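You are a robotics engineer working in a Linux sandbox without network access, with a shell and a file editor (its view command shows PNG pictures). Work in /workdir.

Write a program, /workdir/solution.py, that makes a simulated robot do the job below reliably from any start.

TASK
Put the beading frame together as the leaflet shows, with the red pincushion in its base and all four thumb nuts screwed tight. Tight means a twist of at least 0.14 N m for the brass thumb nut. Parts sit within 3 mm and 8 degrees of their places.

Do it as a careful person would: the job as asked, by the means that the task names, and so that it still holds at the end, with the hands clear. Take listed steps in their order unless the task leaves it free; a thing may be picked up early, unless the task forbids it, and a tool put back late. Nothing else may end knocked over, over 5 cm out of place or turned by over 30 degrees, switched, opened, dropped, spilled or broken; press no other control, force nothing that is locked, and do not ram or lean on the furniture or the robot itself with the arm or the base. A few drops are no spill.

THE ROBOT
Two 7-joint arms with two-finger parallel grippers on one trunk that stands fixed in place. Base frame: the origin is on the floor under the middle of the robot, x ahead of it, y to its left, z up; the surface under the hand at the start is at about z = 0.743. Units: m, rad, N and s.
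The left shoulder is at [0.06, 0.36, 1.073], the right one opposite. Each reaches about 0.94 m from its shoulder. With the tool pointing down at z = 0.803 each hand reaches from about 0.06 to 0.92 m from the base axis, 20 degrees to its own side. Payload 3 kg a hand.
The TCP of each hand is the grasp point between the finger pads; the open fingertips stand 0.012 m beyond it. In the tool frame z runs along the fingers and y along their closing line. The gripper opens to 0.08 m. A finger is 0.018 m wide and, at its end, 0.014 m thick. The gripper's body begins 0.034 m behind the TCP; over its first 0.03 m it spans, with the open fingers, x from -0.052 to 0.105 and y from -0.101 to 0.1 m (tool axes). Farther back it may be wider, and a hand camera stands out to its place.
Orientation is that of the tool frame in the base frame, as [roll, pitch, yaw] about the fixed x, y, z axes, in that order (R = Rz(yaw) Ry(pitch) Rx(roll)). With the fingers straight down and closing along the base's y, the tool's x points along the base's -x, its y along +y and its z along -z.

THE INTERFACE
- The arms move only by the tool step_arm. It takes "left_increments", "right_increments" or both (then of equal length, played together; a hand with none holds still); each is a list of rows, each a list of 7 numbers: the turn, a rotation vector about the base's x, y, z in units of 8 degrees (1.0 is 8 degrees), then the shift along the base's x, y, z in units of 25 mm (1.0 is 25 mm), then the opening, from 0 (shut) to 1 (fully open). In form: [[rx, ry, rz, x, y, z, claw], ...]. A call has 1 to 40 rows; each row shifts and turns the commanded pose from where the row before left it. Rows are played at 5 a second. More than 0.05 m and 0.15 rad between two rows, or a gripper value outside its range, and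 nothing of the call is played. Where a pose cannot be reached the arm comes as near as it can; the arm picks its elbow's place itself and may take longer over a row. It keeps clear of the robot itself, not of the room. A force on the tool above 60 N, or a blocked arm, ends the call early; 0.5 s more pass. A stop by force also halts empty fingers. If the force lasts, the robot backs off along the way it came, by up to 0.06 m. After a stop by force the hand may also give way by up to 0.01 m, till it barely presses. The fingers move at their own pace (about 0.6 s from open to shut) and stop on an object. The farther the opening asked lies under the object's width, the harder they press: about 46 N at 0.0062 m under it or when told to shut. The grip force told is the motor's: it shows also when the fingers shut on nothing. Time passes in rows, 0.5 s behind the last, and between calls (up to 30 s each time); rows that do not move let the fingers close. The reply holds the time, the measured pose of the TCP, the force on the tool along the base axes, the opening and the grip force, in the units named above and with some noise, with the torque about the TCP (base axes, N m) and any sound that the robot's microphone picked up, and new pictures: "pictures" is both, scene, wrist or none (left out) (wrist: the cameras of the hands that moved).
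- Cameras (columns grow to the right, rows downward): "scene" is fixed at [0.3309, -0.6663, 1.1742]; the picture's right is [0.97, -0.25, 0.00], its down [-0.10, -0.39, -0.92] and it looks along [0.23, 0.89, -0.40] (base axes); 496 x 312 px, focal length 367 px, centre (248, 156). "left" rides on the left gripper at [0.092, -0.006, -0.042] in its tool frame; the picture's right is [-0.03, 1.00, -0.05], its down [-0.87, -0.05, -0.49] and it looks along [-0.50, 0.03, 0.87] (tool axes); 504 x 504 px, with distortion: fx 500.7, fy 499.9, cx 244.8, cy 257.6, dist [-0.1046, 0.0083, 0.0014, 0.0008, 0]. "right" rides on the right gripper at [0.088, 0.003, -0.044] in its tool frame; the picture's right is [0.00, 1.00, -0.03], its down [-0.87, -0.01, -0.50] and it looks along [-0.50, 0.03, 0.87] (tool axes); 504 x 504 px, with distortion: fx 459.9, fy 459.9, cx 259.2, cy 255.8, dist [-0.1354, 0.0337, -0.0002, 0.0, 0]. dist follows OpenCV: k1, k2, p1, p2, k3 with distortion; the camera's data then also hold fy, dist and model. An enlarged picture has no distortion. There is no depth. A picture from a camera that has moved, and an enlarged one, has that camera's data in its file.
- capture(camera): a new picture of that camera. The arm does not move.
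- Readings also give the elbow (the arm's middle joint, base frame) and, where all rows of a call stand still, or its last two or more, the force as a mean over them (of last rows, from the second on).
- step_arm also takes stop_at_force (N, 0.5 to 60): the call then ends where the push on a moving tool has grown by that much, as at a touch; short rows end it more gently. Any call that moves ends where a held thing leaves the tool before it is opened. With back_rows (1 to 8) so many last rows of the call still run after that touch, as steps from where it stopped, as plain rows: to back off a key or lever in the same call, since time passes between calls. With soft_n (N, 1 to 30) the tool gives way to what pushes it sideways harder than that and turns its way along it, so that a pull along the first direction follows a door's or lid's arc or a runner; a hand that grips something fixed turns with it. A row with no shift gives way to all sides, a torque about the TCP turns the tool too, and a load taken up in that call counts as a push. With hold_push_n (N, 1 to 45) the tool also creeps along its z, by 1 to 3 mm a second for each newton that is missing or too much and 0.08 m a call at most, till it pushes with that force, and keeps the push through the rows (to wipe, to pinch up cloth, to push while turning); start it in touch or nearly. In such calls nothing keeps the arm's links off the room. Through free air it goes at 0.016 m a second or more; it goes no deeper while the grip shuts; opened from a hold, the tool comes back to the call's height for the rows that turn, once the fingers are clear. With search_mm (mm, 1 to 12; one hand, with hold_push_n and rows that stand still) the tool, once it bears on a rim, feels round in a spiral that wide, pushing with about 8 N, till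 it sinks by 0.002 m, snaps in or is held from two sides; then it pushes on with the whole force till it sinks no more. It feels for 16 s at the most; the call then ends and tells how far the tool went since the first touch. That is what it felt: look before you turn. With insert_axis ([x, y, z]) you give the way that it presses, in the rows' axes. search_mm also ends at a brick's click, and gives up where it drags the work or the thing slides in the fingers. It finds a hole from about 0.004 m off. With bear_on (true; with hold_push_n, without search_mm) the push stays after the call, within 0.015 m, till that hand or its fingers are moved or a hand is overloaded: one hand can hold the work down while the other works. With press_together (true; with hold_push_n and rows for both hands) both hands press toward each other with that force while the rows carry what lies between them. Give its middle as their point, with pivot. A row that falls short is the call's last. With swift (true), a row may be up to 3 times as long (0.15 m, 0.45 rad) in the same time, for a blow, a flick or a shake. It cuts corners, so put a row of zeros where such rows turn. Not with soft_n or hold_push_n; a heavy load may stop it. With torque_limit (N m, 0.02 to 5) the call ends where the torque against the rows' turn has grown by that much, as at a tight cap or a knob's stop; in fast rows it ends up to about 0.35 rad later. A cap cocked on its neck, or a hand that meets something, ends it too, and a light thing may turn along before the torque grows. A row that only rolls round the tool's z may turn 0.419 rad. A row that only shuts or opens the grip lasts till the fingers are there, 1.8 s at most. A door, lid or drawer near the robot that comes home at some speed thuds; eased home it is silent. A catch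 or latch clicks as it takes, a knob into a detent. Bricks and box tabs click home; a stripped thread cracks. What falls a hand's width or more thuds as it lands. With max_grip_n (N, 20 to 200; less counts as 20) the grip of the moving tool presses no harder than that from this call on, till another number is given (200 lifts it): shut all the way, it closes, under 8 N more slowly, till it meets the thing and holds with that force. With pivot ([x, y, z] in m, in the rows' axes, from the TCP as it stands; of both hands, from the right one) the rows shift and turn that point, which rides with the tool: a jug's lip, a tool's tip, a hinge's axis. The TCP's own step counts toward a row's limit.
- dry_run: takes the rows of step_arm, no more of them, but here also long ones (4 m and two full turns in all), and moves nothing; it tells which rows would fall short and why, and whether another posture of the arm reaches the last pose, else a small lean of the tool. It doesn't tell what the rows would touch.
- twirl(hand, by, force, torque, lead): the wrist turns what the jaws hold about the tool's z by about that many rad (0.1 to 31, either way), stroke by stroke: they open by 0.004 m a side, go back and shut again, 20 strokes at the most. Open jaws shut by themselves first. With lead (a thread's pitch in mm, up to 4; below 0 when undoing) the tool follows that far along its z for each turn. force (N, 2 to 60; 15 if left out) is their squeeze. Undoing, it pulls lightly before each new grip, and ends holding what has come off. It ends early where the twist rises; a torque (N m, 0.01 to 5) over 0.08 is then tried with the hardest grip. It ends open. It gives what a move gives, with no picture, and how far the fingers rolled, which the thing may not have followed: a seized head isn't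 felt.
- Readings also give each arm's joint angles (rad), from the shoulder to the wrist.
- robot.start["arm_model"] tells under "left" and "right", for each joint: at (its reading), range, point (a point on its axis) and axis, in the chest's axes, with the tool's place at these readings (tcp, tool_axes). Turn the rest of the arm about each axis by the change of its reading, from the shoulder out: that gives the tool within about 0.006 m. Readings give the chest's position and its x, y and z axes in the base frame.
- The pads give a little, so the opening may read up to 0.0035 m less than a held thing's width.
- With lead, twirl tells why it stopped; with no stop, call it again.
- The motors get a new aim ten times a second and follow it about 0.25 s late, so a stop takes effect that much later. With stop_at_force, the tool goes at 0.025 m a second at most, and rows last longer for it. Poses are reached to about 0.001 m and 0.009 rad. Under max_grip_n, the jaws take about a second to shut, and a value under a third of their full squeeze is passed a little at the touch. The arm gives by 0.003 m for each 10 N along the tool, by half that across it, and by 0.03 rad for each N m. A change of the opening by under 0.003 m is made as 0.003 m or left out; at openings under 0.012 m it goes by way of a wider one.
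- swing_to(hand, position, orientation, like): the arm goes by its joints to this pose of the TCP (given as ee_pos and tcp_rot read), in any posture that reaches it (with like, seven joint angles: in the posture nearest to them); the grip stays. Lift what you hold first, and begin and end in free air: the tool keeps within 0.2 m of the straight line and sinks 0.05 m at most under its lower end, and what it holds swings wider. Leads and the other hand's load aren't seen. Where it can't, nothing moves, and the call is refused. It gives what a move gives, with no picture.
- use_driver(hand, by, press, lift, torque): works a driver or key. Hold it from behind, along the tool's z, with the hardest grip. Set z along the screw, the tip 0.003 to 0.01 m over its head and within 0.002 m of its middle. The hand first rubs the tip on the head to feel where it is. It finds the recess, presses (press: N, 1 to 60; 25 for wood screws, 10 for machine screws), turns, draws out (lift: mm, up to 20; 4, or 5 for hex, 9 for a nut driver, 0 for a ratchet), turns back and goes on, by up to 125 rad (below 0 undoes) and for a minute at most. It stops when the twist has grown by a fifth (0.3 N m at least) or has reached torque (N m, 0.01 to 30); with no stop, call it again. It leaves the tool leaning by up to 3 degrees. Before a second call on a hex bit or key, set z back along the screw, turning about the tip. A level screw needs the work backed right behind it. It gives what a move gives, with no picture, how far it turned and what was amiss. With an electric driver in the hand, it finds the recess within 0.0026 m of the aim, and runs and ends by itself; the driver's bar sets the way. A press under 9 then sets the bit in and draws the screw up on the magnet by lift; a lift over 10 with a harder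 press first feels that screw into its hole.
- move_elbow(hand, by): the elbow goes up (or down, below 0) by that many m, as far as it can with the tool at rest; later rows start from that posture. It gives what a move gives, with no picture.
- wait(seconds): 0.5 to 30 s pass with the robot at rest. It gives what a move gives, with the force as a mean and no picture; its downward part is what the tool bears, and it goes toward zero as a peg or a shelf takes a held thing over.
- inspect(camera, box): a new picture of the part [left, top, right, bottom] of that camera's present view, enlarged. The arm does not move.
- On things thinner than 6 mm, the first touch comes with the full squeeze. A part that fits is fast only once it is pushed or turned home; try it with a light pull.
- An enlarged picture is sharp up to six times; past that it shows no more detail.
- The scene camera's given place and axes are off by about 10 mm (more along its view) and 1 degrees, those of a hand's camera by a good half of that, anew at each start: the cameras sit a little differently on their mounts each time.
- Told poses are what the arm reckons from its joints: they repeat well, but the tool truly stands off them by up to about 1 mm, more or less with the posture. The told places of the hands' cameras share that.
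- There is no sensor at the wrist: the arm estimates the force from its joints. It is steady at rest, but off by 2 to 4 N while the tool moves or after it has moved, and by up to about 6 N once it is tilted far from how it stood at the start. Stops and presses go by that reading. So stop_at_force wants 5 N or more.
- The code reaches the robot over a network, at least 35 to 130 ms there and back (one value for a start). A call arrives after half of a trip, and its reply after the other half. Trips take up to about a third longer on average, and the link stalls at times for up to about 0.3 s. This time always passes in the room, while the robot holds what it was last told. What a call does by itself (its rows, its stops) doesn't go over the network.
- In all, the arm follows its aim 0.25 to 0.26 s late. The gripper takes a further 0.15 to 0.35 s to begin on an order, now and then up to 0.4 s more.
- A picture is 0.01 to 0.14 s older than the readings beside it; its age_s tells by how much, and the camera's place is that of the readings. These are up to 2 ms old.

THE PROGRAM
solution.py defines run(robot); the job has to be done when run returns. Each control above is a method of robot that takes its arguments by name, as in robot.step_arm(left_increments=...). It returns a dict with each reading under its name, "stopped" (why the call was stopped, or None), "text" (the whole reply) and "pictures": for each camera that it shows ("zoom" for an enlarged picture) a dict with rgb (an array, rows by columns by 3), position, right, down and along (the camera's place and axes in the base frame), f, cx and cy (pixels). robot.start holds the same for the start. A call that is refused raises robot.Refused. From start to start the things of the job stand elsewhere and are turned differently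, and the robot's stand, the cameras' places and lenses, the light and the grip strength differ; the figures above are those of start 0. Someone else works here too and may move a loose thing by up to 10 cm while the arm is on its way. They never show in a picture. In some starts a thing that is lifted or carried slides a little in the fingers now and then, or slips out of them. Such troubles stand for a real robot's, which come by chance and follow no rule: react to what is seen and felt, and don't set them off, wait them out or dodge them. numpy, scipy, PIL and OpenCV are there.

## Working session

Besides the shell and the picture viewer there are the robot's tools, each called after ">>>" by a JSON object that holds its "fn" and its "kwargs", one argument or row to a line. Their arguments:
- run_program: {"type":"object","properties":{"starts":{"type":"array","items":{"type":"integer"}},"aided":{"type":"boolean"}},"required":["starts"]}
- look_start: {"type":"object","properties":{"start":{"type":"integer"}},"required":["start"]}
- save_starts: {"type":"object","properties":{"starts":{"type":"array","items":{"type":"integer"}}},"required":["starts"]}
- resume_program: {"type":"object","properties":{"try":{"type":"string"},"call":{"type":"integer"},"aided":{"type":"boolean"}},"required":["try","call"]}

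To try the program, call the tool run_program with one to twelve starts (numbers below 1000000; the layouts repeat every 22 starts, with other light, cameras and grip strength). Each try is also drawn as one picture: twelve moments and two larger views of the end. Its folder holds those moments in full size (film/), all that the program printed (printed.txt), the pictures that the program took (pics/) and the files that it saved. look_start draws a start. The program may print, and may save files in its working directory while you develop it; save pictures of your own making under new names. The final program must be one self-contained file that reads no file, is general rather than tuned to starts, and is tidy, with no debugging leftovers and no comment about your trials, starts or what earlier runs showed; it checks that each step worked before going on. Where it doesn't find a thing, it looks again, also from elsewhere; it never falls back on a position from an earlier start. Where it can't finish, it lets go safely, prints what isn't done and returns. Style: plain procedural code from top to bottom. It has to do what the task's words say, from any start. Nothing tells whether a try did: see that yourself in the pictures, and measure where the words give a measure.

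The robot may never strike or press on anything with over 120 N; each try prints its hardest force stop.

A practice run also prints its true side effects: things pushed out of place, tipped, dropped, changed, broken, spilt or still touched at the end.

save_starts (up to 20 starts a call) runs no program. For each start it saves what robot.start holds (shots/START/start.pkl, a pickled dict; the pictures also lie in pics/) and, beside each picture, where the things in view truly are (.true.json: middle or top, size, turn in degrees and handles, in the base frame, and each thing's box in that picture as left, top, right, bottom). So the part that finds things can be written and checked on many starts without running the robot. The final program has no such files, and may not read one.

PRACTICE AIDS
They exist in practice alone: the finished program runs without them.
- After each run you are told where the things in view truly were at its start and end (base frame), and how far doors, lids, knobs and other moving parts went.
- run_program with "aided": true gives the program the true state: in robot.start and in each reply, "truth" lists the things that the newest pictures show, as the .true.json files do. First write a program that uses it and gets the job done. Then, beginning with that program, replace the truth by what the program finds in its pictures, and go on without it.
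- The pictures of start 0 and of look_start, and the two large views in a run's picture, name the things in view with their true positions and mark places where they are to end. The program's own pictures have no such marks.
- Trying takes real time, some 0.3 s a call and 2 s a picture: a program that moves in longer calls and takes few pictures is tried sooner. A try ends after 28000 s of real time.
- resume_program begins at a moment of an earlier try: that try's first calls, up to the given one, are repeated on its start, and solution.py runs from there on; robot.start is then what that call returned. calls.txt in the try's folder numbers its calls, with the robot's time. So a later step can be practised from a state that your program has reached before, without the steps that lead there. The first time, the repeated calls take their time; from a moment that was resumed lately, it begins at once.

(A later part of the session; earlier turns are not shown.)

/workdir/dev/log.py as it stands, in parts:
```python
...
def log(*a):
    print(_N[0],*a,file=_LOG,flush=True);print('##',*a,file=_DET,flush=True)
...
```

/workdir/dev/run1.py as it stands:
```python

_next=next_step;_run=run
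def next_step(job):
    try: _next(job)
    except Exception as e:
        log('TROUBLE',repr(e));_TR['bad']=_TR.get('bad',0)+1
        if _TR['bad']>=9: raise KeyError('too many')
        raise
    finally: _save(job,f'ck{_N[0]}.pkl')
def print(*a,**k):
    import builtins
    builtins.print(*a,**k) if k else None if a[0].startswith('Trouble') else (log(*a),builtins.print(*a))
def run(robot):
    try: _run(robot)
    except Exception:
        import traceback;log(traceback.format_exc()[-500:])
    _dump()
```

>>> {"fn": "run_program", "kwargs": {
  "starts": [1,2,3,5,6,8,9,15],
  "aided": true
}}

```text
start 1: the program ran to its end; ended at 319 s after 171 calls; force stops 0; side effects: none; picture: runs/017_start1/film.png
truly, at the start (base frame, m): red pincushion middle [0.405, -0.039, 0.76], turned -99.0 degrees; frame leg middle [0.702, 0.084, 0.793], turned 3.0 degrees; frame leg middle [0.715, 0.03, 0.793], turned 104.0 degrees; frame leg middle [0.647, 0.071, 0.793], turned -80.0 degrees; frame leg middle [0.661, 0.017, 0.793], turned -75.0 degrees; side slat middle [0.587, 0.436, 0.761], turned 128.0 degrees; taped roller middle [0.534, 0.531, 0.767], turned -145.0 degrees; side slat middle [0.557, 0.492, 0.761], turned 118.0 degrees; taped roller middle [0.507, 0.564, 0.767], turned 37.0 degrees; brass thumb nut middle [0.497, 0.189, 0.743], turned -111.0 degrees; brass thumb nut middle [0.557, -0.152, 0.743], turned -4.0 degrees; brass thumb nut middle [0.744, -0.045, 0.743], turned -110.0 degrees; brass thumb nut middle [0.522, 0.134, 0.743], turned -9.0 degrees; leg block middle [0.646, 0.042, 0.746], turned -76.0 degrees; bar board middle [0.553, 0.503, 0.746], turned -53.0 degrees; nut board middle [0.647, -0.111, 0.742], turned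 -80.0 degrees
truly, at the end (base frame, m): red pincushion middle [0.361, -0.077, 0.76], turned -3.0 degrees; frame leg middle [0.702, 0.084, 0.793], turned 3.0 degrees; frame leg middle [0.715, 0.03, 0.793], turned 104.0 degrees; frame leg middle [0.647, 0.071, 0.793], turned -80.0 degrees; frame leg middle [0.661, 0.017, 0.793], turned -75.0 degrees; side slat middle [0.587, 0.436, 0.761], turned 128.0 degrees; taped roller middle [0.534, 0.531, 0.767], turned -145.0 degrees; side slat middle [0.557, 0.492, 0.761], turned 118.0 degrees; taped roller middle [0.507, 0.564, 0.767], turned 37.0 degrees; brass thumb nut middle [0.497, 0.189, 0.743], turned -111.0 degrees; brass thumb nut middle [0.557, -0.152, 0.743], turned -4.0 degrees; brass thumb nut middle [0.744, -0.045, 0.743], turned -110.0 degrees; brass thumb nut middle [0.522, 0.134, 0.743], turned -9.0 degrees

start 2: the program did not end by itself; ended at 354 s after 232 calls; force stops 0; side effects: frame leg is still touched; picture: runs/017_start2/film.png
truly, at the start (base frame, m): red pincushion middle [0.514, -0.284, 0.757], turned 91.0 degrees; frame leg middle [0.697, -0.159, 0.79], turned 87.0 degrees; frame leg middle [0.695, -0.215, 0.79], turned -107.0 degrees; frame leg middle [0.642, -0.157, 0.79], turned -93.0 degrees; frame leg middle [0.639, -0.213, 0.79], turned -97.0 degrees; side slat middle [0.568, 0.21, 0.757], turned 111.0 degrees; taped roller middle [0.56, 0.315, 0.763], turned -163.0 degrees; side slat middle [0.555, 0.266, 0.757], turned 113.0 degrees; taped roller middle [0.546, 0.362, 0.763], turned 17.0 degrees; brass thumb nut middle [0.492, -0.082, 0.74], turned 163.0 degrees; brass thumb nut middle [0.671, -0.418, 0.74], turned 166.0 degrees; brass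 thumb nut middle [0.626, -0.354, 0.75], turned 2.0 degrees; brass thumb nut middle [0.758, -0.231, 0.74], turned 142.0 degrees; nut board middle [0.623, -0.312, 0.738], turned -101.0 degrees; bar board middle [0.568, 0.29, 0.743], turned -73.0 degrees; pink flower trim middle [0.591, -0.513, 0.752], turned -20.0 degrees
truly, at the end (base frame, m): red pincushion middle [0.682, 0.012, 0.768], turned 93.0 degrees; frame leg middle [0.746, -0.082, 0.796], turned 90.0 degrees; frame leg middle [0.695, -0.215, 0.79], turned -107.0 degrees; frame leg middle [0.747, 0.106, 0.838], turned -90.0 degrees; frame leg middle [0.639, -0.213, 0.79], turned -97.0 degrees; side slat middle [0.568, 0.21, 0.757], turned 111.0 degrees; taped roller middle [0.56, 0.315, 0.763], turned -163.0 degrees; side slat middle [0.555, 0.266, 0.757], turned 113.0 degrees; taped roller middle [0.546, 0.362, 0.763], turned 17.0 degrees; brass thumb nut middle [0.492, -0.082, 0.74], turned 163.0 degrees; brass thumb nut middle [0.671, -0.418, 0.74], turned 166.0 degrees; brass thumb nut middle [0.626, -0.354, 0.75], turned 2.0 degrees; brass thumb nut middle [0.758, -0.231, 0.74], turned 142.0 degrees; beading frame base middle [0.682, 0.012, 0.746], turned -90.0 degrees; leaflet middle [0.923, 0.0, 0.872], turned -95.0 degrees; bar board middle [0.568, 0.29, 0.743], turned -73.0 degrees

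start 3: the program did not end by itself; ended at 317 s after 190 calls; force stops 0; side effects: frame leg is still touched; picture: runs/017_start3/film.png
truly, at the start (base frame, m): red pincushion middle [0.507, 0.005, 0.763], turned 114.0 degrees; frame leg middle [0.811, -0.155, 0.795], turned 86.0 degrees; frame leg middle [0.807, -0.209, 0.795], turned 171.0 degrees; frame leg middle [0.756, -0.151, 0.795], turned -179.0 degrees; frame leg middle [0.752, -0.206, 0.795], turned -5.0 degrees; side slat middle [0.733, 0.264, 0.764], turned 86.0 degrees; taped roller middle [0.777, 0.37, 0.77], turned 172.0 degrees; side slat middle [0.771, 0.307, 0.764], turned 77.0 degrees; taped roller middle [0.779, 0.414, 0.77], turned -12.0 degrees; brass thumb nut middle [0.761, -0.291, 0.746], turned 22.0 degrees; brass thumb nut middle [0.809, -0.259, 0.746], turned 157.0 degrees; brass thumb nut middle [0.526, -0.156, 0.746], turned -149.0 degrees; brass thumb nut middle [0.642, -0.298, 0.756], turned -22.0 degrees; spray bottle middle [0.499, 0.448, 0.874], turned -137.0 degrees; bar board middle [0.764, 0.34, 0.749], turned -102.0 degrees; beading frame base middle [0.676, 0.071, 0.752], turned -55.0 degrees
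truly, at the end (base frame, m): frame leg middle [0.782, 0.031, 0.843], turned 125.0 degrees; frame leg middle [0.807, -0.209, 0.795], turned 171.0 degrees; frame leg middle [0.756, -0.151, 0.795], turned -179.0 degrees; frame leg middle [0.752, -0.206, 0.795], turned -5.0 degrees; side slat middle [0.733, 0.264, 0.764], turned 86.0 degrees; taped roller middle [0.777, 0.37, 0.77], turned 172.0 degrees; side slat middle [0.771, 0.307, 0.764], turned 77.0 degrees; taped roller middle [0.779, 0.414, 0.77], turned -12.0 degrees; brass thumb nut middle [0.761, -0.291, 0.746], turned 22.0 degrees; brass thumb nut middle [0.809, -0.259, 0.746], turned 157.0 degrees; brass thumb nut middle [0.642, -0.298, 0.756], turned -22.0 degrees; beading frame base middle [0.676, 0.071, 0.752], turned -55.0 degrees; leaflet middle [0.973, -0.006, 0.877], turned -89.0 degrees; leg block middle [0.746, -0.177, 0.749], turned -94.0 degrees; bar board middle [0.764, 0.34, 0.749], turned -102.0 degrees; nut board middle [0.594, -0.299, 0.744], turned -86.0 degrees

start 5: the program ran to its end; ended at 2392 s after 1337 calls; force stops 0; side effects: none; picture: runs/017_start5/film.png
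truly, at the start (base frame, m): red pincushion middle [0.347, -0.283, 0.771], turned -64.0 degrees; frame leg middle [0.712, -0.149, 0.803], turned 153.0 degrees; frame leg middle [0.696, -0.202, 0.803], turned -20.0 degrees; frame leg middle [0.66, -0.133, 0.803], turned 73.0 degrees; frame leg middle [0.644, -0.186, 0.803], turned 156.0 degrees; side slat middle [0.68, 0.292, 0.773], turned 59.0 degrees; taped roller middle [0.728, 0.386, 0.779], turned 154.0 degrees; side slat middle [0.72, 0.337, 0.773], turned 55.0 degrees; taped roller middle [0.75, 0.43, 0.779], turned -26.0 degrees; brass thumb nut middle [0.502, -0.073, 0.754], turned 72.0 degrees; brass thumb nut middle [0.673, -0.302, 0.754], turned -100.0 degrees; brass thumb nut middle [0.526, -0.304, 0.764], turned 172.0 degrees; brass thumb nut middle [0.478, -0.213, 0.754], turned -108.0 degrees; glue bottle middle [0.477, 0.357, 0.835], turned -172.0 degrees; pink flower trim middle [0.599, -0.437, 0.767], turned -21.0 degrees; nut board middle [0.568, -0.309, 0.752], turned -100.0 degrees
truly, at the end (base frame, m): red pincushion middle [0.629, 0.088, 0.782], turned -124.0 degrees; frame leg middle [0.516, 0.093, 0.809], turned -152.0 degrees; frame leg middle [0.584, -0.015, 0.809], turned -62.0 degrees; frame leg middle [0.742, 0.083, 0.809], turned 28.0 degrees; side slat middle [0.708, 0.136, 0.836], turned 32.0 degrees; taped roller middle [0.663, 0.035, 0.847], turned -148.0 degrees; side slat middle [0.55, 0.039, 0.836], turned 32.0 degrees; taped roller middle [0.596, 0.142, 0.847], turned 32.0 degrees; brass thumb nut middle [0.742, 0.083, 0.86], turned 108.0 degrees; brass thumb nut middle [0.516, 0.093, 0.86], turned 19.0 degrees; brass thumb nut middle [0.584, -0.015, 0.86], turned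 70.0 degrees; brass thumb nut middle [0.674, 0.191, 0.86], turned -40.0 degrees
The frame is together and its four nuts are tight.

start 6: the program ran to its end; ended at 621 s after 273 calls; force stops 0; side effects: none; picture: runs/017_start6/film.png
truly, at the start (base frame, m): red pincushion middle [0.839, -0.294, 0.758], turned -132.0 degrees; frame leg middle [0.737, -0.12, 0.79], turned 99.0 degrees; frame leg middle [0.746, -0.175, 0.79], turned -90.0 degrees; frame leg middle [0.682, -0.129, 0.79], turned 99.0 degrees; frame leg middle [0.691, -0.184, 0.79], turned 99.0 degrees; side slat middle [0.619, 0.226, 0.76], turned -71.0 degrees; taped roller middle [0.603, 0.323, 0.766], turned 16.0 degrees; side slat middle [0.587, 0.263, 0.76], turned 117.0 degrees; taped roller middle [0.571, 0.364, 0.766], turned 19.0 degrees; brass thumb nut middle [0.55, -0.104, 0.741], turned -55.0 degrees; brass thumb nut middle [0.75, -0.325, 0.746], turned 87.0 degrees; brass thumb nut middle [0.786, -0.371, 0.741], turned 40.0 degrees; brass thumb nut middle [0.601, -0.251, 0.741], turned 115.0 degrees; beading frame base middle [0.663, 0.056, 0.747], turned -82.0 degrees; bar board middle [0.595, 0.294, 0.744], turned -71.0 degrees; leg block middle [0.678, -0.158, 0.744], turned -81.0 degrees
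truly, at the end (base frame, m): red pincushion middle [0.865, -0.369, 0.751], turned -150.0 degrees; frame leg middle [0.737, -0.12, 0.79], turned 99.0 degrees; frame leg middle [0.746, -0.175, 0.79], turned -90.0 degrees; frame leg middle [0.682, -0.129, 0.79], turned 99.0 degrees; frame leg middle [0.691, -0.184, 0.79], turned 99.0 degrees; side slat middle [0.619, 0.226, 0.76], turned -71.0 degrees; taped roller middle [0.603, 0.323, 0.766], turned 16.0 degrees; side slat middle [0.587, 0.263, 0.76], turned 117.0 degrees; taped roller middle [0.571, 0.364, 0.766], turned 19.0 degrees; brass thumb nut middle [0.55, -0.104, 0.741], turned -55.0 degrees; brass thumb nut middle [0.75, -0.325, 0.746], turned 87.0 degrees; brass thumb nut middle [0.786, -0.371, 0.741], turned 40.0 degrees; brass thumb nut middle [0.601, -0.251, 0.741], turned 115.0 degrees; bar board middle [0.595, 0.294, 0.744], turned -71.0 degrees; spray bottle middle [0.759, 0.575, 0.869], turned 145.0 degrees; beading frame base middle [0.663, 0.056, 0.747], turned -82.0 degrees

start 8: the program ran to its end; ended at 368 s after 183 calls; force stops 0; side effects: none; picture: runs/017_start8/film.png
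truly, at the start (base frame, m): red pincushion middle [0.425, -0.082, 0.771], turned -92.0 degrees; frame leg middle [0.728, -0.152, 0.802], turned 83.0 degrees; frame leg middle [0.721, -0.205, 0.802], turned 83.0 degrees; frame leg middle [0.675, -0.145, 0.802], turned 68.0 degrees; frame leg middle [0.668, -0.198, 0.802], turned 83.0 degrees; side slat middle [0.715, 0.248, 0.774], turned 73.0 degrees; taped roller middle [0.753, 0.363, 0.779], turned 161.0 degrees; side slat middle [0.744, 0.298, 0.774], turned 70.0 degrees; taped roller middle [0.789, 0.391, 0.779], turned -21.0 degrees; brass thumb nut middle [0.573, 0.078, 0.755], turned -128.0 degrees; brass thumb nut middle [0.534, -0.035, 0.755], turned 0.0 degrees; brass thumb nut middle [0.778, -0.284, 0.755], turned 0.0 degrees; brass thumb nut middle [0.508, -0.384, 0.755], turned 121.0 degrees; nut board middle [0.63, -0.322, 0.753], turned -104.0 degrees; leg block middle [0.663, -0.17, 0.758], turned -97.0 degrees; bar board middle [0.761, 0.316, 0.758], turned -111.0 degrees
truly, at the end (base frame, m): red pincushion middle [0.36, -0.084, 0.765], turned -87.0 degrees; frame leg middle [0.728, -0.152, 0.802], turned 83.0 degrees; frame leg middle [0.721, -0.205, 0.802], turned 83.0 degrees; frame leg middle [0.675, -0.145, 0.802], turned 68.0 degrees; frame leg middle [0.668, -0.198, 0.802], turned 83.0 degrees; side slat middle [0.715, 0.248, 0.774], turned 73.0 degrees; taped roller middle [0.753, 0.363, 0.779], turned 161.0 degrees; side slat middle [0.744, 0.298, 0.774], turned 70.0 degrees; taped roller middle [0.789, 0.391, 0.779], turned -21.0 degrees; brass thumb nut middle [0.573, 0.078, 0.755], turned -128.0 degrees; brass thumb nut middle [0.534, -0.035, 0.755], turned 0.0 degrees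; brass thumb nut middle [0.778, -0.284, 0.755], turned 0.0 degrees; brass thumb nut middle [0.508, -0.384, 0.755], turned 121.0 degrees

start 9: the program ran to its end; ended at 2165 s after 1239 calls; force stops 0; side effects: none; picture: runs/017_start9/film.png
truly, at the start (base frame, m): red pincushion middle [0.871, 0.199, 0.77], turned 5.0 degrees; frame leg middle [0.687, 0.154, 0.801], turned 33.0 degrees; frame leg middle [0.715, 0.109, 0.801], turned 40.0 degrees; frame leg middle [0.641, 0.126, 0.801], turned 19.0 degrees; frame leg middle [0.67, 0.081, 0.801], turned 122.0 degrees; side slat middle [0.523, 0.505, 0.771], turned -84.0 degrees; taped roller middle [0.518, 0.591, 0.777], turned -173.0 degrees; side slat middle [0.529, 0.548, 0.771], turned 100.0 degrees; taped roller middle [0.527, 0.643, 0.777], turned -173.0 degrees; brass thumb nut middle [0.607, -0.024, 0.753], turned 109.0 degrees; brass thumb nut middle [0.712, -0.065, 0.763], turned -126.0 degrees; brass thumb nut middle [0.615, -0.102, 0.753], turned -152.0 degrees; brass thumb nut middle [0.801, -0.037, 0.753], turned -147.0 degrees; purple flower trim middle [0.677, -0.183, 0.768], turned -43.0 degrees; nut board middle [0.703, -0.056, 0.751], turned -83.0 degrees; pink flower trim middle [0.689, -0.254, 0.768], turned -80.0 degrees
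truly, at the end (base frame, m): red pincushion middle [0.669, 0.345, 0.78], turned -88.0 degrees; frame leg middle [0.688, 0.453, 0.807], turned 21.0 degrees; frame leg middle [0.65, 0.237, 0.807], turned 21.0 degrees; frame leg middle [0.575, 0.402, 0.807], turned -158.0 degrees; frame leg middle [0.763, 0.288, 0.807], turned 112.0 degrees; side slat middle [0.706, 0.262, 0.833], turned -66.0 degrees; taped roller middle [0.612, 0.32, 0.844], turned 114.0 degrees; side slat middle [0.631, 0.426, 0.833], turned 114.0 degrees; taped roller middle [0.725, 0.37, 0.844], turned 115.0 degrees; brass thumb nut middle [0.763, 0.288, 0.857], turned 150.0 degrees
The frame is together and its four nuts are tight.

start 15: the program ran to its end; ended at 644 s after 304 calls; force stops 0; side effects: none; picture: runs/017_start15/film.png
truly, at the start (base frame, m): red pincushion middle [0.398, 0.117, 0.76], turned 44.0 degrees; frame leg middle [0.653, 0.093, 0.791], turned -61.0 degrees; frame leg middle [0.668, 0.043, 0.791], turned 27.0 degrees; frame leg middle [0.603, 0.078, 0.791], turned 103.0 degrees; frame leg middle [0.618, 0.028, 0.791], turned -172.0 degrees; side slat middle [0.572, 0.505, 0.764], turned 105.0 degrees; taped roller middle [0.548, 0.591, 0.77], turned -170.0 degrees; side slat middle [0.557, 0.544, 0.764], turned -70.0 degrees; taped roller middle [0.539, 0.638, 0.77], turned 10.0 degrees; brass thumb nut middle [0.431, 0.196, 0.744], turned 82.0 degrees; brass thumb nut middle [0.768, -0.072, 0.744], turned 96.0 degrees; brass thumb nut middle [0.582, -0.156, 0.75], turned 99.0 degrees; brass thumb nut middle [0.421, -0.032, 0.744], turned 82.0 degrees; glue bottle middle [0.334, 0.477, 0.825], turned 38.0 degrees; bar board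 middle [0.553, 0.566, 0.749], turned -80.0 degrees; leg block middle [0.603, 0.05, 0.747], turned -73.0 degrees
truly, at the end (base frame, m): red pincushion middle [0.389, 0.054, 0.754], turned 19.0 degrees; frame leg middle [0.653, 0.093, 0.791], turned -61.0 degrees; frame leg middle [0.668, 0.043, 0.791], turned 27.0 degrees; frame leg middle [0.603, 0.078, 0.791], turned 103.0 degrees; frame leg middle [0.618, 0.028, 0.791], turned -172.0 degrees; side slat middle [0.572, 0.505, 0.764], turned 105.0 degrees; taped roller middle [0.548, 0.591, 0.77], turned -170.0 degrees; side slat middle [0.557, 0.544, 0.764], turned -70.0 degrees; taped roller middle [0.539, 0.638, 0.77], turned 10.0 degrees; brass thumb nut middle [0.431, 0.196, 0.744], turned 82.0 degrees; brass thumb nut middle [0.768, -0.072, 0.744], turned 96.0 degrees; brass thumb nut middle [0.582, -0.156, 0.75], turned 99.0 degrees; brass thumb nut middle [0.421, -0.032, 0.744], turned 82.0 degrees; beading frame base middle [0.582, 0.288, 0.75], turned -73.0 degrees; spray bottle middle [0.79, 0.638, 0.873], turned 78.0 degrees; bar board middle [0.553, 0.566, 0.749], turned -80.0 degrees
```

```bash
cd /workdir; cat > tmp/brief.sh <<'E'
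#!/bin/bash
cd /workdir/runs; R=${1:-$(ls | tail -1 | cut -d_ -f1)}
for d in ${R}_*; do echo "== $d $(grep -o 'real [0-9]*' $d/log.txt | tail -1)"; grep -E "TROUBLE|heard|first touch|Error|out of reach|done|stopover" $d/log.txt | sed 's/RuntimeError//;s/  */ /g;s/\[ /[/g;s/, approached as far as the arm can//' | cut -c1-150; done
E
chmod +x tmp/brief.sh; tmp/brief.sh
```

```text
== 017_start1 
119 TROUBLE ('the cushion is not where it was seen')
171 TROUBLE ('no cushion can be brought to its place')
171 TROUBLE ('no cushion can be brought to its place')
171 TROUBLE ('no cushion can be brought to its place')
171 TROUBLE ('no cushion can be brought to its place')
171 TROUBLE ('no cushion can be brought to its place')
171 TROUBLE ('no cushion can be brought to its place')
171 TROUBLE ('no cushion can be brought to its place')
171 TROUBLE ('no cushion can be brought to its place')
: no cushion can be brought to its place
 if _TR['bad']>=9: raise KeyError('too many')
KeyError: 'too many'
== 017_start15 
133 TROUBLE ('the cushion has moved')
216 TROUBLE ('the cushion is not where it was seen')
223 TROUBLE ('the left hand did not get there: out of reach')
304 TROUBLE ('the left hand did not get there: out of reach')
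304 TROUBLE ('a cushion is nowhere to be seen')
304 TROUBLE ('a cushion is nowhere to be seen')
304 TROUBLE ('a cushion is nowhere to be seen')
304 TROUBLE ('a cushion is nowhere to be seen')
304 TROUBLE ('a cushion is nowhere to be seen')
: a cushion is nowhere to be seen
 if _TR['bad']>=9: raise KeyError('too many')
KeyError: 'too many'
== 017_start2 real 290
== 017_start3 real 226
151 TROUBLE ('something kept the fingers from the leg')
== 017_start5 real 4321
== 017_start6 
121 TROUBLE ('the cushion has moved')
273 TROUBLE ('a cushion is nowhere to be seen')
273 TROUBLE ('a cushion is nowhere to be seen')
273 TROUBLE ('a cushion is nowhere to be seen')
273 TROUBLE ('a cushion is nowhere to be seen')
273 TROUBLE ('a cushion is nowhere to be seen')
273 TROUBLE ('a cushion is nowhere to be seen')
273 TROUBLE ('a cushion is nowhere to be seen')
273 TROUBLE ('a cushion is nowhere to be seen')
: a cushion is nowhere to be seen
 if _TR['bad']>=9: raise KeyError('too many')
KeyError: 'too many'
== 017_start8 
118 TROUBLE ('the right hand did not get there: out of reach')
143 TROUBLE ('the cushion is not where it was seen')
183 TROUBLE ('no cushion can be brought to its place')
183 TROUBLE ('no cushion can be brought to its place')
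183 TROUBLE ('no cushion can be brought to its place')
183 TROUBLE ('no cushion can be brought to its place')
183 TROUBLE ('no cushion can be brought to its place')
183 TROUBLE ('no cushion can be brought to its place')
183 TROUBLE ('no cushion can be brought to its place')
: no cushion can be brought to its place
 if _TR['bad']>=9: raise KeyError('too many')
KeyError: 'too many'
== 017_start9 real 2666
266 TROUBLE ('the leg left the fingers')
349 TROUBLE ('the leg cannot be brought there as it is held')
349 TROUBLE ('the leg cannot be brought there as it is held')
349 TROUBLE ('the leg cannot be brought there as it is held')
799 TROUBLE ('the nut has moved')
```

```bash
cd /workdir; cat runs/017_start2/printed.txt | tail -5; tail -2 runs/017_start2/detail.txt | cut -c1-200; free -g | head -2; cat /sys/fs/cgroup/memory.max /sys/fs/cgroup/memory.events 2>/dev/null | tr '\n' ' '; dmesg 2>/dev/null | tail -3 | cut -c1-200; for s in 5 9; do grep -E "real|started|nut" runs/017_start$s/log.txt | grep -v examine | sed 's/  */ /g;s/\[ /[/g' | cut -c1-200; done
```

```text
##   seat [747.4 106.  760. ] [-0.3  0.4  1.2] [ 0.  0. -0.] 0.34 0.62 tilt 15
231 352.8 step_ l {'left_increments': 1} [747.2 106.4 856.3] F [-0.1, -0.9, -0.6] T [-0.11, 0.02, 0.19] w 0.0198 []
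               total        used        free      shared  buff/cache   available
Mem:               3           0           3           0           0           3
139 sits [0.7 0.3 1.6] [0.8 0.5 0. ] 0.39 t 243.7 real 243
193 sits [0.1 -0.1 0.4] [0.1 -0. 0.4] 0.59 t 309.6 real 299
242 sits [0.5 -0.2 0.2] [-0. 0.1 0.1] 0.58 t 377.0 real 346
296 sits [0.5 -0. 0.7] [0.1 -0.1 -0.5] 0.52 t 441.4 real 383
347 sits [0.3 -0.5 0.6] [-0. 0. 0.9] 0.48 t 494.1 real 414
401 sits [-0.5 0.1 0.3] [0. -0.2 -0.1] 0.69 t 564.2 real 454
448 sits [-0.7 -0.8 0.2] [-0.3 0.3 0.1] 0.63 t 624.4 real 491
499 sits [-0.2 -0.7 -0.4] [0.3 0. 0.3] 0.70 t 680.8 real 529
543 sits [0.3 -0.3 -0.3] [0.2 0.1 -0.1] 0.70 t 740.4 real 565
553 TAKE nut left [478.5 -212.4 760.8] cost 0.5 tilt 0 open 39 
583 started 3.7
592 nut left [0.4 -0.4 -0.7] gap 6.3 turned 3.7 tilt 0 t 822.7 real 662
746 nut left [0.2 -0.6 -0.1] gap 0.7 turned 51.7 tilt 0 f0.27/0.18 f0.29/0.18 T0.47/0.18 f0.22/0.19 f0.37/0.19 f0.29/0.19 f0.35/0.19 f0.34/0.19 T0.55/0.19 t 1175.4 real 1673
761 TAKE nut left [502.3 -73.2 761. ] cost 0.5 tilt 0 open 39 
790 started 3.7
803 nut left [-0.2 -0.5 -0.6] gap 5.8 turned 3.7 tilt 0 t 1266.2 real 1761
918 nut left [0.4 -0.7 -0.7] gap 0.3 turned 41.4 tilt 0 f0.26/0.14 f0.20/0.15 T0.39/0.15 f0.31/0.16 f0.24/0.16 T0.37/0.16 t 1522.9 real 2357
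936 TAKE nut right [673.4 -302. 761.8] cost 0.8 tilt 8 open 39 
963 started 3.7
972 nut right [0.1 -0. 0.5] gap 5.8 turned 3.7 tilt 0 t 1615.5 real 2449
1111 nut right [0.6 0.6 -0.1] gap 1.3 turned 46.4 tilt 0 f-0.05/-0.04 f-0.04/-0.04 f0.01/-0.05 T0.18/-0.05 f0.18/-0.04 f-0.14/-0.05 f0.09/-0.05 f0.13/-0.05 T0.05/-0.04 t 1926.9 real 3257
1125 TAKE nut right [526.2 -304.5 771.3] cost 0.7 tilt 8 open 39 
1155 started 3.7
1163 nut right [-0.1 -0.1 0.2] gap 6.4 turned 3.7 tilt 0 t 2010.3 real 3347
1335 nut right [-0.5 -0.2 0.2] gap 0.6 turned 53.0 tilt 0 f-0.03/-0.02 f0.11/-0.02 f0.08/-0.02 f0.01/-0.02 f-0.07/-0.02 T0.09/-0.02 f-0.05/-0.03 f0.23/-0.03 f-0.01/-0.02 f0.05/-0.02 T0.14/-0.02 t 2386
1337 The frame is together and its four nuts are tight.
147 sits [0.2 1.2 2. ] [-0.1 -0. 0. ] 0.46 t 249.5 real 246
196 sits [0.7 0.2 2. ] [0.2 -0. -1.7] 0.46 t 309.3 real 293
249 sits [0.2 0.9 1.9] [-0. -0.1 0.8] 0.49 t 367.2 real 333
325 sits [0.3 0.4 -0.2] [0.1 0.1 -0.2] 0.52 t 472.7 real 397
405 sits [1.6 0.7 0.8] [0. 0. -0.2] 0.43 t 603.7 real 471
450 sits [0.7 1.3 1.4] [0.5 0. 0.2] 0.52 t 670.9 real 510
507 sits [0.7 0.8 1.7] [-0.2 0. 0.1] 0.50 t 753.7 real 559
562 sits [1.1 1. 1.8] [0.3 -0.5 0.2] 0.62 t 823.6 real 600
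611 sits [0.7 1.1 1.5] [-0.2 0.6 -0.3] 0.62 t 889.6 real 646
621 TAKE nut left [615.2 -101.6 761.3] cost 0.4 tilt 0 open 39 
650 started 3.7
659 nut left [2.1 -0.1 1.1] gap 5.8 turned 3.7 tilt 0 t 968.1 real 720
774 nut left [1.6 0.4 1.7] gap 0.4 turned 37.9 tilt 0 f-0.05/-0.11 f-0.13/-0.10 T0.12/-0.10 f-0.04/-0.09 f0.04/-0.09 f0.03/-0.09 T0.14/-0.09 t 1215.1 real 1184
784 TAKE nut left [607.4 -23.5 761.6] cost 0.3 tilt 0 open 39 
799 TROUBLE RuntimeError('the nut has moved')
809 TAKE nut left [530.1 13.2 762.1] cost 0.5 tilt 8 open 39 
839 started 3.7
847 nut left [1.8 0.6 1.1] gap 5.3 turned 3.7 tilt 0 t 1344.1 real 1322
962 nut left [2.2 1.7 1.4] gap 0.4 turned 41.4 tilt 0 T0.12/-0.10 f0.01/-0.09 f0.10/-0.09 f0.02/-0.08 f0.13/-0.08 T0.26/-0.08 t 1606.3 real 1849
972 TAKE nut left [712.9 -63.4 771.3] cost 0.7 tilt 8 open 39 
1002 started 3.7
1010 nut left [0.5 -0.3 2. ] gap 4.9 turned 3.7 tilt 0 t 1691.0 real 1933
1086 nut left [0.3 0.2 1.6] gap 0.3 turned 33.0 tilt 0 f-0.01/-0.12 T0.11/-0.12 T0.04/-0.11 t 1869.7 real 2234
1096 TAKE nut left [799.8 -34.9 763.9] cost 1.6 tilt 22 open 39 
1127 started 3.7
1139 nut left [0.8 -1. 1.6] gap 5.1 turned 3.7 tilt 0 t 1957.7 real 2306
1237 nut left [0.4 -1.5 2. ] gap 0.6 turned 34.0 tilt 0 f0.11/-0.04 f0.07/-0.04 f0.05/-0.04 T0.15/-0.04 T0.28/-0.03 t 2158.8 real 2666
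1239 The frame is together and its four nuts are tight.
```

```bash
cd /workdir; cat > tmp/det.py <<'E'
import sys,re,glob
R,a,b=sys.argv[1],int(sys.argv[2]),int(sys.argv[3]);on=False
for l in open(f'/workdir/runs/{R}/detail.txt'):
    m=re.match(r'(\d+) ',l)
    if m: on=a<=int(m[1])<=b
    if on and not l.startswith(('   settled','##    !')):
        l=re.sub(r"'(left|right)_increments': ",'',l).replace('step_ ','').replace("'",'').replace('torque_limit','tq').replace('stop_at_force','sf').replace('max_grip_n','g').replace(' []','').replace(',','')
        l=re.sub(r'; the commanded.*','',l);l=re.sub(r'\((left|right) hand\): ','',l);l=re.sub(r'T \[\S+ \S+ (\S+)\]',r'Tz \1',l)
        print(re.sub(r' +',' ',l).replace('[ ','[').strip()[:170])
E
python3 tmp/det.py 017_start5 958 1110 | sed 's/w 0.0/w /;s/stopped in/st/' | cut -c1-95 | awk 'NR<22 || NR>48' | cut -d' ' -f1,2,4- | sed 's/ the t.*//'
```

```text
960 1587.5 {1 sf: 8} [516.1 92.1 876.3] F [0.3 0.6 0.5] Tz -0.06 w 246
961 1588.5 {1 sf: 8} [516.7 91.7 872.6] F [0.7 0.4 1.1] Tz -0.03 w 246 ["st row 1 the force o
## lower -0.2 0.3] [0.1 -0.3 0. ]
962 1597.1 {40 g: 20} [516.2 91.8 872.2] F [-1.5 0.3 2.1] Tz 0.09 w 246
963 1598.9 {6 g: 20} [516.2 91.6 872.2] F [-2.2 0.8 1.5] Tz -0.09 w 246
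## started
964 1599.9 {1} [515.9 91.6 870.9] F [-2.2 0.6 1.9] Tz -0.11 w 347
965 1601.4 {5} [515.7 91.7 931.4] F [1.2 -0.5 0.8] Tz -0.06 w 347
966 1610.1 {40} [548.3 43.9 959.9] F [-0.2 -0.1 1.2] Tz -0.04 w 347
967 1611.7 {5} [552.2 37.8 962.9] F [-1.2 -0.8 1.6] Tz -0.09 w 347
970 1614.1 {2} [521.6 78. 934.3] F [0.3 -1.2 1.6] Tz -0.05 w 347
## nut [0.1 -0. 0.5] gap 5.8 turned 3.7 tilt 0 t 1615.5 real 2449
973 1616.6 {1} [515.7 93.3 921.8] F [-0.1 -1.3 1.7] Tz -0.31 w 347
974 1617.4 {1} [514.9 94.1 901.9] F [-0.1 -1.6 0.0] Tz 0.04 w 347
975 1619.1 {1 sf: 10} [515.3 93.7 870.9] F [-0.9 -0.6 -0.4] Tz 0.03 w 347
976 1619.9 {1} [515.5 93.6 871.2] F [-0.5 -0.6 -0.5] Tz 0.03 w 347
977 1620.7 {1} [515.6 92.3 872.6] F [-0.6 -0.6 -0.7] Tz -0.06 w 347
978 1622.0 {1 g: 20} [515.5 92.2 872.5] F [-0.9 -0.2 -0.7] Tz -0.07 w 25
979 1629.6 {33 tq: 0.45} [516.1 92.6 872. ] F [1.1 -2.1 0.8] Tz -0.07 w 25
980 1630.8 {1} [516.1 92.6 872. ] F [1.1 -2.0 0.8] Tz -0.07 w 359
981 1638.1 {33} [515.8 92.7 871.8] F [-1.5 -0.2 1.3] Tz -0.05 w 359
1009 1726.2 {23} [516.1 92.8 872.2] F [-0.2 -0.4 1.4] Tz -0.13 w 355
1010 1727.0 {1} [516.2 92.7 872.4] F [-0.3 -0.5 1.5] Tz -0.12 w 355
1011 1728.1 {1 g: 200} [516.2 92.7 872.4] F [-0.1 -0.5 1.6] Tz -0.12 w 242
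1012 1740.7 {40 tq: 0.27} [516.6 92.4 872.3] F [-0.1 -1.9 1.1] Tz -0.21 w 242
1013 1742.7 {40 tq: 0.27} [516.5 92.5 872.2] F [0.1 -0.8 1.8] Tz 0.04 w 242 [st row 5
1014 1743.5 {1} [516.6 92.5 872.2] F [-0.3 -2.2 2.0] Tz -0.02 w 242
1015 1744.2 {1} [516.6 92.6 872.2] F [-0.9 -1.7 1.2] Tz 0.05 w 242
1016 1745.0 {1} [516.6 92.5 872.2] F [-0.5 -1.5 0.9] Tz -0.05 w 242
1017 1754.5 {39 tq: 0.27} [516.7 92.4 871.9] F [-1.3 -1.2 0.2] Tz -0.05 w 242
1018 1755.7 {1} [516.6 92.4 872. ] F [-1.5 -0.7 0.2] Tz -0.05 w 351
1019 1762.9 {33} [515.9 92.9 872.2] F [-1.9 -1.5 0.4] Tz -0.16 w 351
1020 1763.7 {1} [516.4 92.5 872.2] F [-1.9 -1.5 0.6] Tz -0.06 w 351
1021 1764.8 {1 g: 200} [516.5 92.4 872.3] F [-1.8 -1.7 0.6] Tz -0.06 w 246
1022 1774.2 {40 tq: 0.27} [516.6 92. 872. ] F [-0.4 -2.2 -1.1] Tz -0.1 w 246
1023 1779.5 {40 tq: 0.27} [516.4 91.9 871.9] F [0.1 -0.9 -0.2] Tz 0.09 w 246 [st row 18
1024 1780.2 {1} [516.4 92. 871.9] F [0.2 -1.1 0.2] Tz 0.02 w 246
1025 1781.0 {1} [516.3 92. 871.9] F [0.1 -1.0 -0.1] Tz -0.02 w 246
1026 1781.8 {1} [516.4 92. 871.9] F [-0.3 -0.9 0.0] Tz -0.04 w 246
1027 1787.3 {25 tq: 0.27} [516.5 92.3 871.5] F [-1.1 -1.0 0.8] Tz 0.03 w 246
1028 1788.3 {1} [516.5 92.3 871.6] F [-1.2 -1.0 0.7] Tz 0.01 w 355
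1029 1795.5 {33} [516.7 92.5 871.9] F [-1.7 -1.0 1.4] Tz -0.1 w 355
1030 1796.2 {1} [517. 92.2 871.9] F [-1.9 -1.0 1.5] Tz -0.19 w 355
1031 1797.0 {1} [516.1 92.8 872.4] F [-1.7 -1.3 1.1] Tz -0.15 w 355
1032 1798.2 {1 g: 200} [516.1 92.7 872.4] F [-1.6 -1.5 1.1] Tz -0.14 w 246
1033 1807.3 {40 tq: 0.27} [516.7 92.4 872. ] F [-1.9 -0.9 2.3] Tz 0.15 w 246 [st row 25
1034 1808.0 {1} [516.7 92.4 872. ] F [-1.7 -1.0 2.2] Tz 0.34 w 246
1035 1808.8 {1} [516.6 92.4 872. ] F [-1.9 -0.6 1.5] Tz 0.38 w 246
1036 1809.6 {1} [516.6 92.4 872. ] F [-2.2 -0.6 1.7] Tz 0.3 w 246
1037 1810.3 {1} [516.6 92.4 872. ] F [-2.1 -1.5 2.2] Tz 0.15 w 246
1038 1811.1 {1} [516.5 92.4 872. ] F [-1.9 -1.2 2.9] Tz 0.17 w 246
1039 1811.9 {1} [516.6 92.4 872. ] F [-1.8 -1.8 2.6] Tz -0.01 w 246
1040 1812.7 {1} [516.5 92.4 872. ] F [-2.0 -1.1 1.7] Tz 0.01 w 246
1041 1813.9 {40 tq: 0.27} [516.4 92.6 872. ] F [-2.2 -1.6 1.2] Tz 0.13 w 246 [st row 3
1042 1814.6 {1} [516.5 92.5 872. ] F [-1.4 -1.3 1.4] Tz 0.15 w 246
1043 1815.4 {1} [516.6 92.4 872. ] F [-0.8 -1.1 0.8] Tz 0.12 w 246
1044 1816.2 {1} [516.6 92.4 872. ] F [-1.4 -0.8 0.9] Tz 0.23 w 246
1045 1816.9 {1} [516.6 92.4 872. ] F [-1.7 -1.0 0.9] Tz 0.35 w 242
1046 1817.7 {1} [516.5 92.6 872. ] F [-0.7 -1.4 1.7] Tz 0.2 w 242
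1047 1818.5 {1} [516.3 92.6 872. ] F [-0.7 -0.8 1.7] Tz 0.16 w 242
1048 1819.2 {1} [516.3 92.8 872. ] F [-0.8 -1.1 1.9] Tz 0.18 w 246
1049 1820.2 {1} [516.3 92.8 872. ] F [-1.1 -1.1 1.9] Tz -0.03 w 355
1050 1823.4 {13} [516.6 92.1 871.9] F [-1.3 -0.7 0.7] Tz 0.09 w 355
1051 1824.1 {1} [516.6 92. 871.9] F [-1.7 -0.6 0.6] Tz 0.09 w 355
1052 1825.5 {1 g: 200} [516.6 92. 872. ] F [-1.8 -0.5 0.9] Tz 0.08 w 242
1053 1830.5 {40 tq: 0.27} [516.3 92.3 872. ] F [-0.1 -1.2 2.7] Tz 0.02 w 246 [st row 13
1054 1831.3 {1} [516.4 92.3 872. ] F [-0.3 -1.1 2.1] Tz 0.01 w 246
1055 1832.1 {1} [516.4 92.3 872. ] F [-0.5 -0.7 2.2] Tz 0.08 w 246
1056 1832.8 {1} [516.4 92.4 872. ] F [-0.7 -1.1 1.8] Tz 0.18 w 246
1057 1833.6 {1} [516.4 92.4 872. ] F [-0.1 -1.2 2.2] Tz 0.14 w 246
1058 1834.4 {1} [516.3 92.4 872. ] F [-0.4 -1.1 2.5] Tz 0.13 w 246
1059 1835.1 {1} [516.2 92.5 872. ] F [-0.4 -1.3 2.5] Tz 0.04 w 246
1060 1835.9 {1} [516.3 92.5 872. ] F [-0.1 -1.6 2.5] Tz 0.18 w 246
1061 1846.1 {40 tq: 0.27} [516.5 92.3 871.8] F [0.3 -0.5 0.2] Tz 0.27 w 246
1062 1852.8 {29 tq: 0.27} [516.3 92.5 871.7] F [-0.9 -0.5 0.5] Tz 0.1 w 246
1063 1854.0 {1} [516.3 92.5 871.7] F [-1.1 -1.0 0.6] Tz -0.06 w 355
1064 1861.2 {33} [516.2 92. 872.1] F [-0.3 -0.1 0.8] Tz -0.16 w 355
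1065 1862.0 {1} [515.9 92.1 872.2] F [-0.3 0.1 0.9] Tz -0.13 w 355
1066 1863.1 {1 g: 200} [515.9 92. 872.2] F [-0.5 0.2 1.0] Tz -0.12 w 242
1067 1864.2 {40 tq: 0.27} [516. 92.1 872.2] F [-0.5 -0.4 1.3] Tz 0.01 w 242 [st row 3
1068 1864.9 {1} [516. 92.1 872.2] F [0.3 0.0 1.4] Tz 0.11 w 242
1069 1865.7 {1} [516. 92. 872.2] F [0.1 -0.5 1.1] Tz 0.17 w 246
1070 1866.5 {1} [516. 92. 872.2] F [0.3 -0.4 0.6] Tz 0.15 w 242
1071 1867.2 {1} [516. 91.9 872.2] F [-0.3 -0.9 0.5] Tz -0.01 w 242
1072 1868.0 {1} [516. 92. 872.3] F [-0.1 -1.1 0.5] Tz -0.14 w 242
1073 1869.4 {40 tq: 0.27} [515.8 92.2 872.3] F [0.0 -1.4 0.6] Tz -0.03 w 246 [st row 4
1074 1870.1 {1} [515.8 92.2 872.3] F [-0.5 -0.8 0.8] Tz 0.05 w 246
1075 1870.9 {1} [515.9 92.2 872.3] F [-0.3 -0.5 1.4] Tz 0.14 w 246
1076 1871.7 {1} [516. 92.2 872.3] F [-0.9 -0.2 0.4] Tz 0.29 w 246
1077 1872.4 {1} [516. 92.2 872.3] F [-0.8 -0.7 1.4] Tz 0.28 w 246
1078 1873.2 {1} [516. 92.2 872.3] F [-0.9 -0.5 0.5] Tz 0.08 w 246
1079 1874.0 {1} [515.9 92.2 872.3] F [-1.3 -1.6 0.6] Tz 0.08 w 246
1080 1874.8 {1} [515.9 92.2 872.3] F [-1.0 -1.5 0.1] Tz 0.09 w 246
1081 1884.9 {40 tq: 0.27} [516.4 92.6 872.2] F [-0.1 -1.3 -0.5] Tz 0.09 w 246
1082 1889.7 {34 tq: 0.27} [515.9 91.9 872.1] F [0.2 -0.7 1.2] Tz 0.22 w 242 [st row 15
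1083 1890.5 {1} [515.8 92. 872.1] F [-0.4 -0.3 1.0] Tz 0.33 w 242
1084 1891.2 {1} [515.8 92. 872.2] F [-0.4 -0.5 0.8] Tz 0.2 w 242
1085 1892.0 {1} [515.8 92. 872.2] F [0.0 -0.2 0.2] Tz 0.17 w 246
1086 1892.8 {1} [515.8 91.9 872.2] F [-0.6 -0.5 0.4] Tz 0.12 w 242
1087 1893.5 {1} [515.8 92. 872.2] F [0.2 -0.6 0.6] Tz 0.09 w 242
1088 1894.3 {1} [515.7 92. 872.2] F [0.6 -0.9 0.7] Tz 0.01 w 246
1089 1895.1 {1} [515.6 92. 872.2] F [0.3 -0.4 0.9] Tz 0.13 w 246
1090 1900.2 {17 tq: 0.27} [516.4 92.4 872.2] F [-1.0 -1.6 1.7] Tz 0.17 w 246
1091 1901.4 {1} [516.3 92.5 872.2] F [-1.0 -1.9 1.6] Tz 0.03 w 355
1092 1908.6 {33} [516. 92.2 872.2] F [0.6 -2.5 1.1] Tz -0.01 w 355
1093 1909.3 {1} [516. 92.3 872.3] F [0.7 -2.7 0.9] Tz 0.02 w 355
1094 1910.5 {1 g: 200} [516.1 92.2 872.3] F [1.0 -2.8 1.0] Tz 0.04 w 242
1095 1913.5 {40 tq: 0.27} [516. 92.5 872.4] F [-1.4 -1.1 0.8] Tz 0.16 w 246 [st row 8
1096 1914.3 {1} [516.1 92.5 872.4] F [-0.7 -1.1 0.7] Tz 0.29 w 246
1097 1915.1 {1} [516.1 92.4 872.4] F [-1.4 -1.0 0.4] Tz 0.41 w 246
1098 1915.8 {1} [516.1 92.4 872.4] F [-1.3 -1.2 0.4] Tz 0.3 w 246
1099 1916.6 {1} [516.1 92.4 872.3] F [-1.5 -0.7 0.0] Tz 0.28 w 246
1100 1917.4 {1} [516.1 92.3 872.4] F [-0.9 -1.2 0.5] Tz 0.22 w 246
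1101 1918.1 {1} [516. 92.3 872.4] F [-1.3 -1.3 0.4] Tz 0.16 w 246
1102 1918.9 {1} [516. 92.3 872.4] F [-0.5 -1.5 -0.4] Tz 0.05 w 246
1103 1919.9 {1} [516. 92.3 872.3] F [-0.4 -1.3 -0.8] Tz -0.16 w 359
1104 1920.7 {1} [516. 92.3 872.4] F [-0.4 -1.5 -0.6] Tz -0.18 w 359
1105 1921.6 {2} [515.9 92.3 922.1] F [-0.7 -0.6 -0.5] Tz -0.21 w 359
1106 1923.0 {3} [551.9 146.6 967.9] F [-0.8 -2.1 -1.0] Tz 0.1 w 359
1109 1925.6 {3} [496. 69.3 944.4] F [-0.1 -0.5 0.1] Tz -0.07 w 359
## nut [0.6 0.6 -0.1] gap 1.3 turned 46.4 tilt 0 f-0.05/-0.04 f-0.04/-0.04 f0.01/-0.05 T0
```

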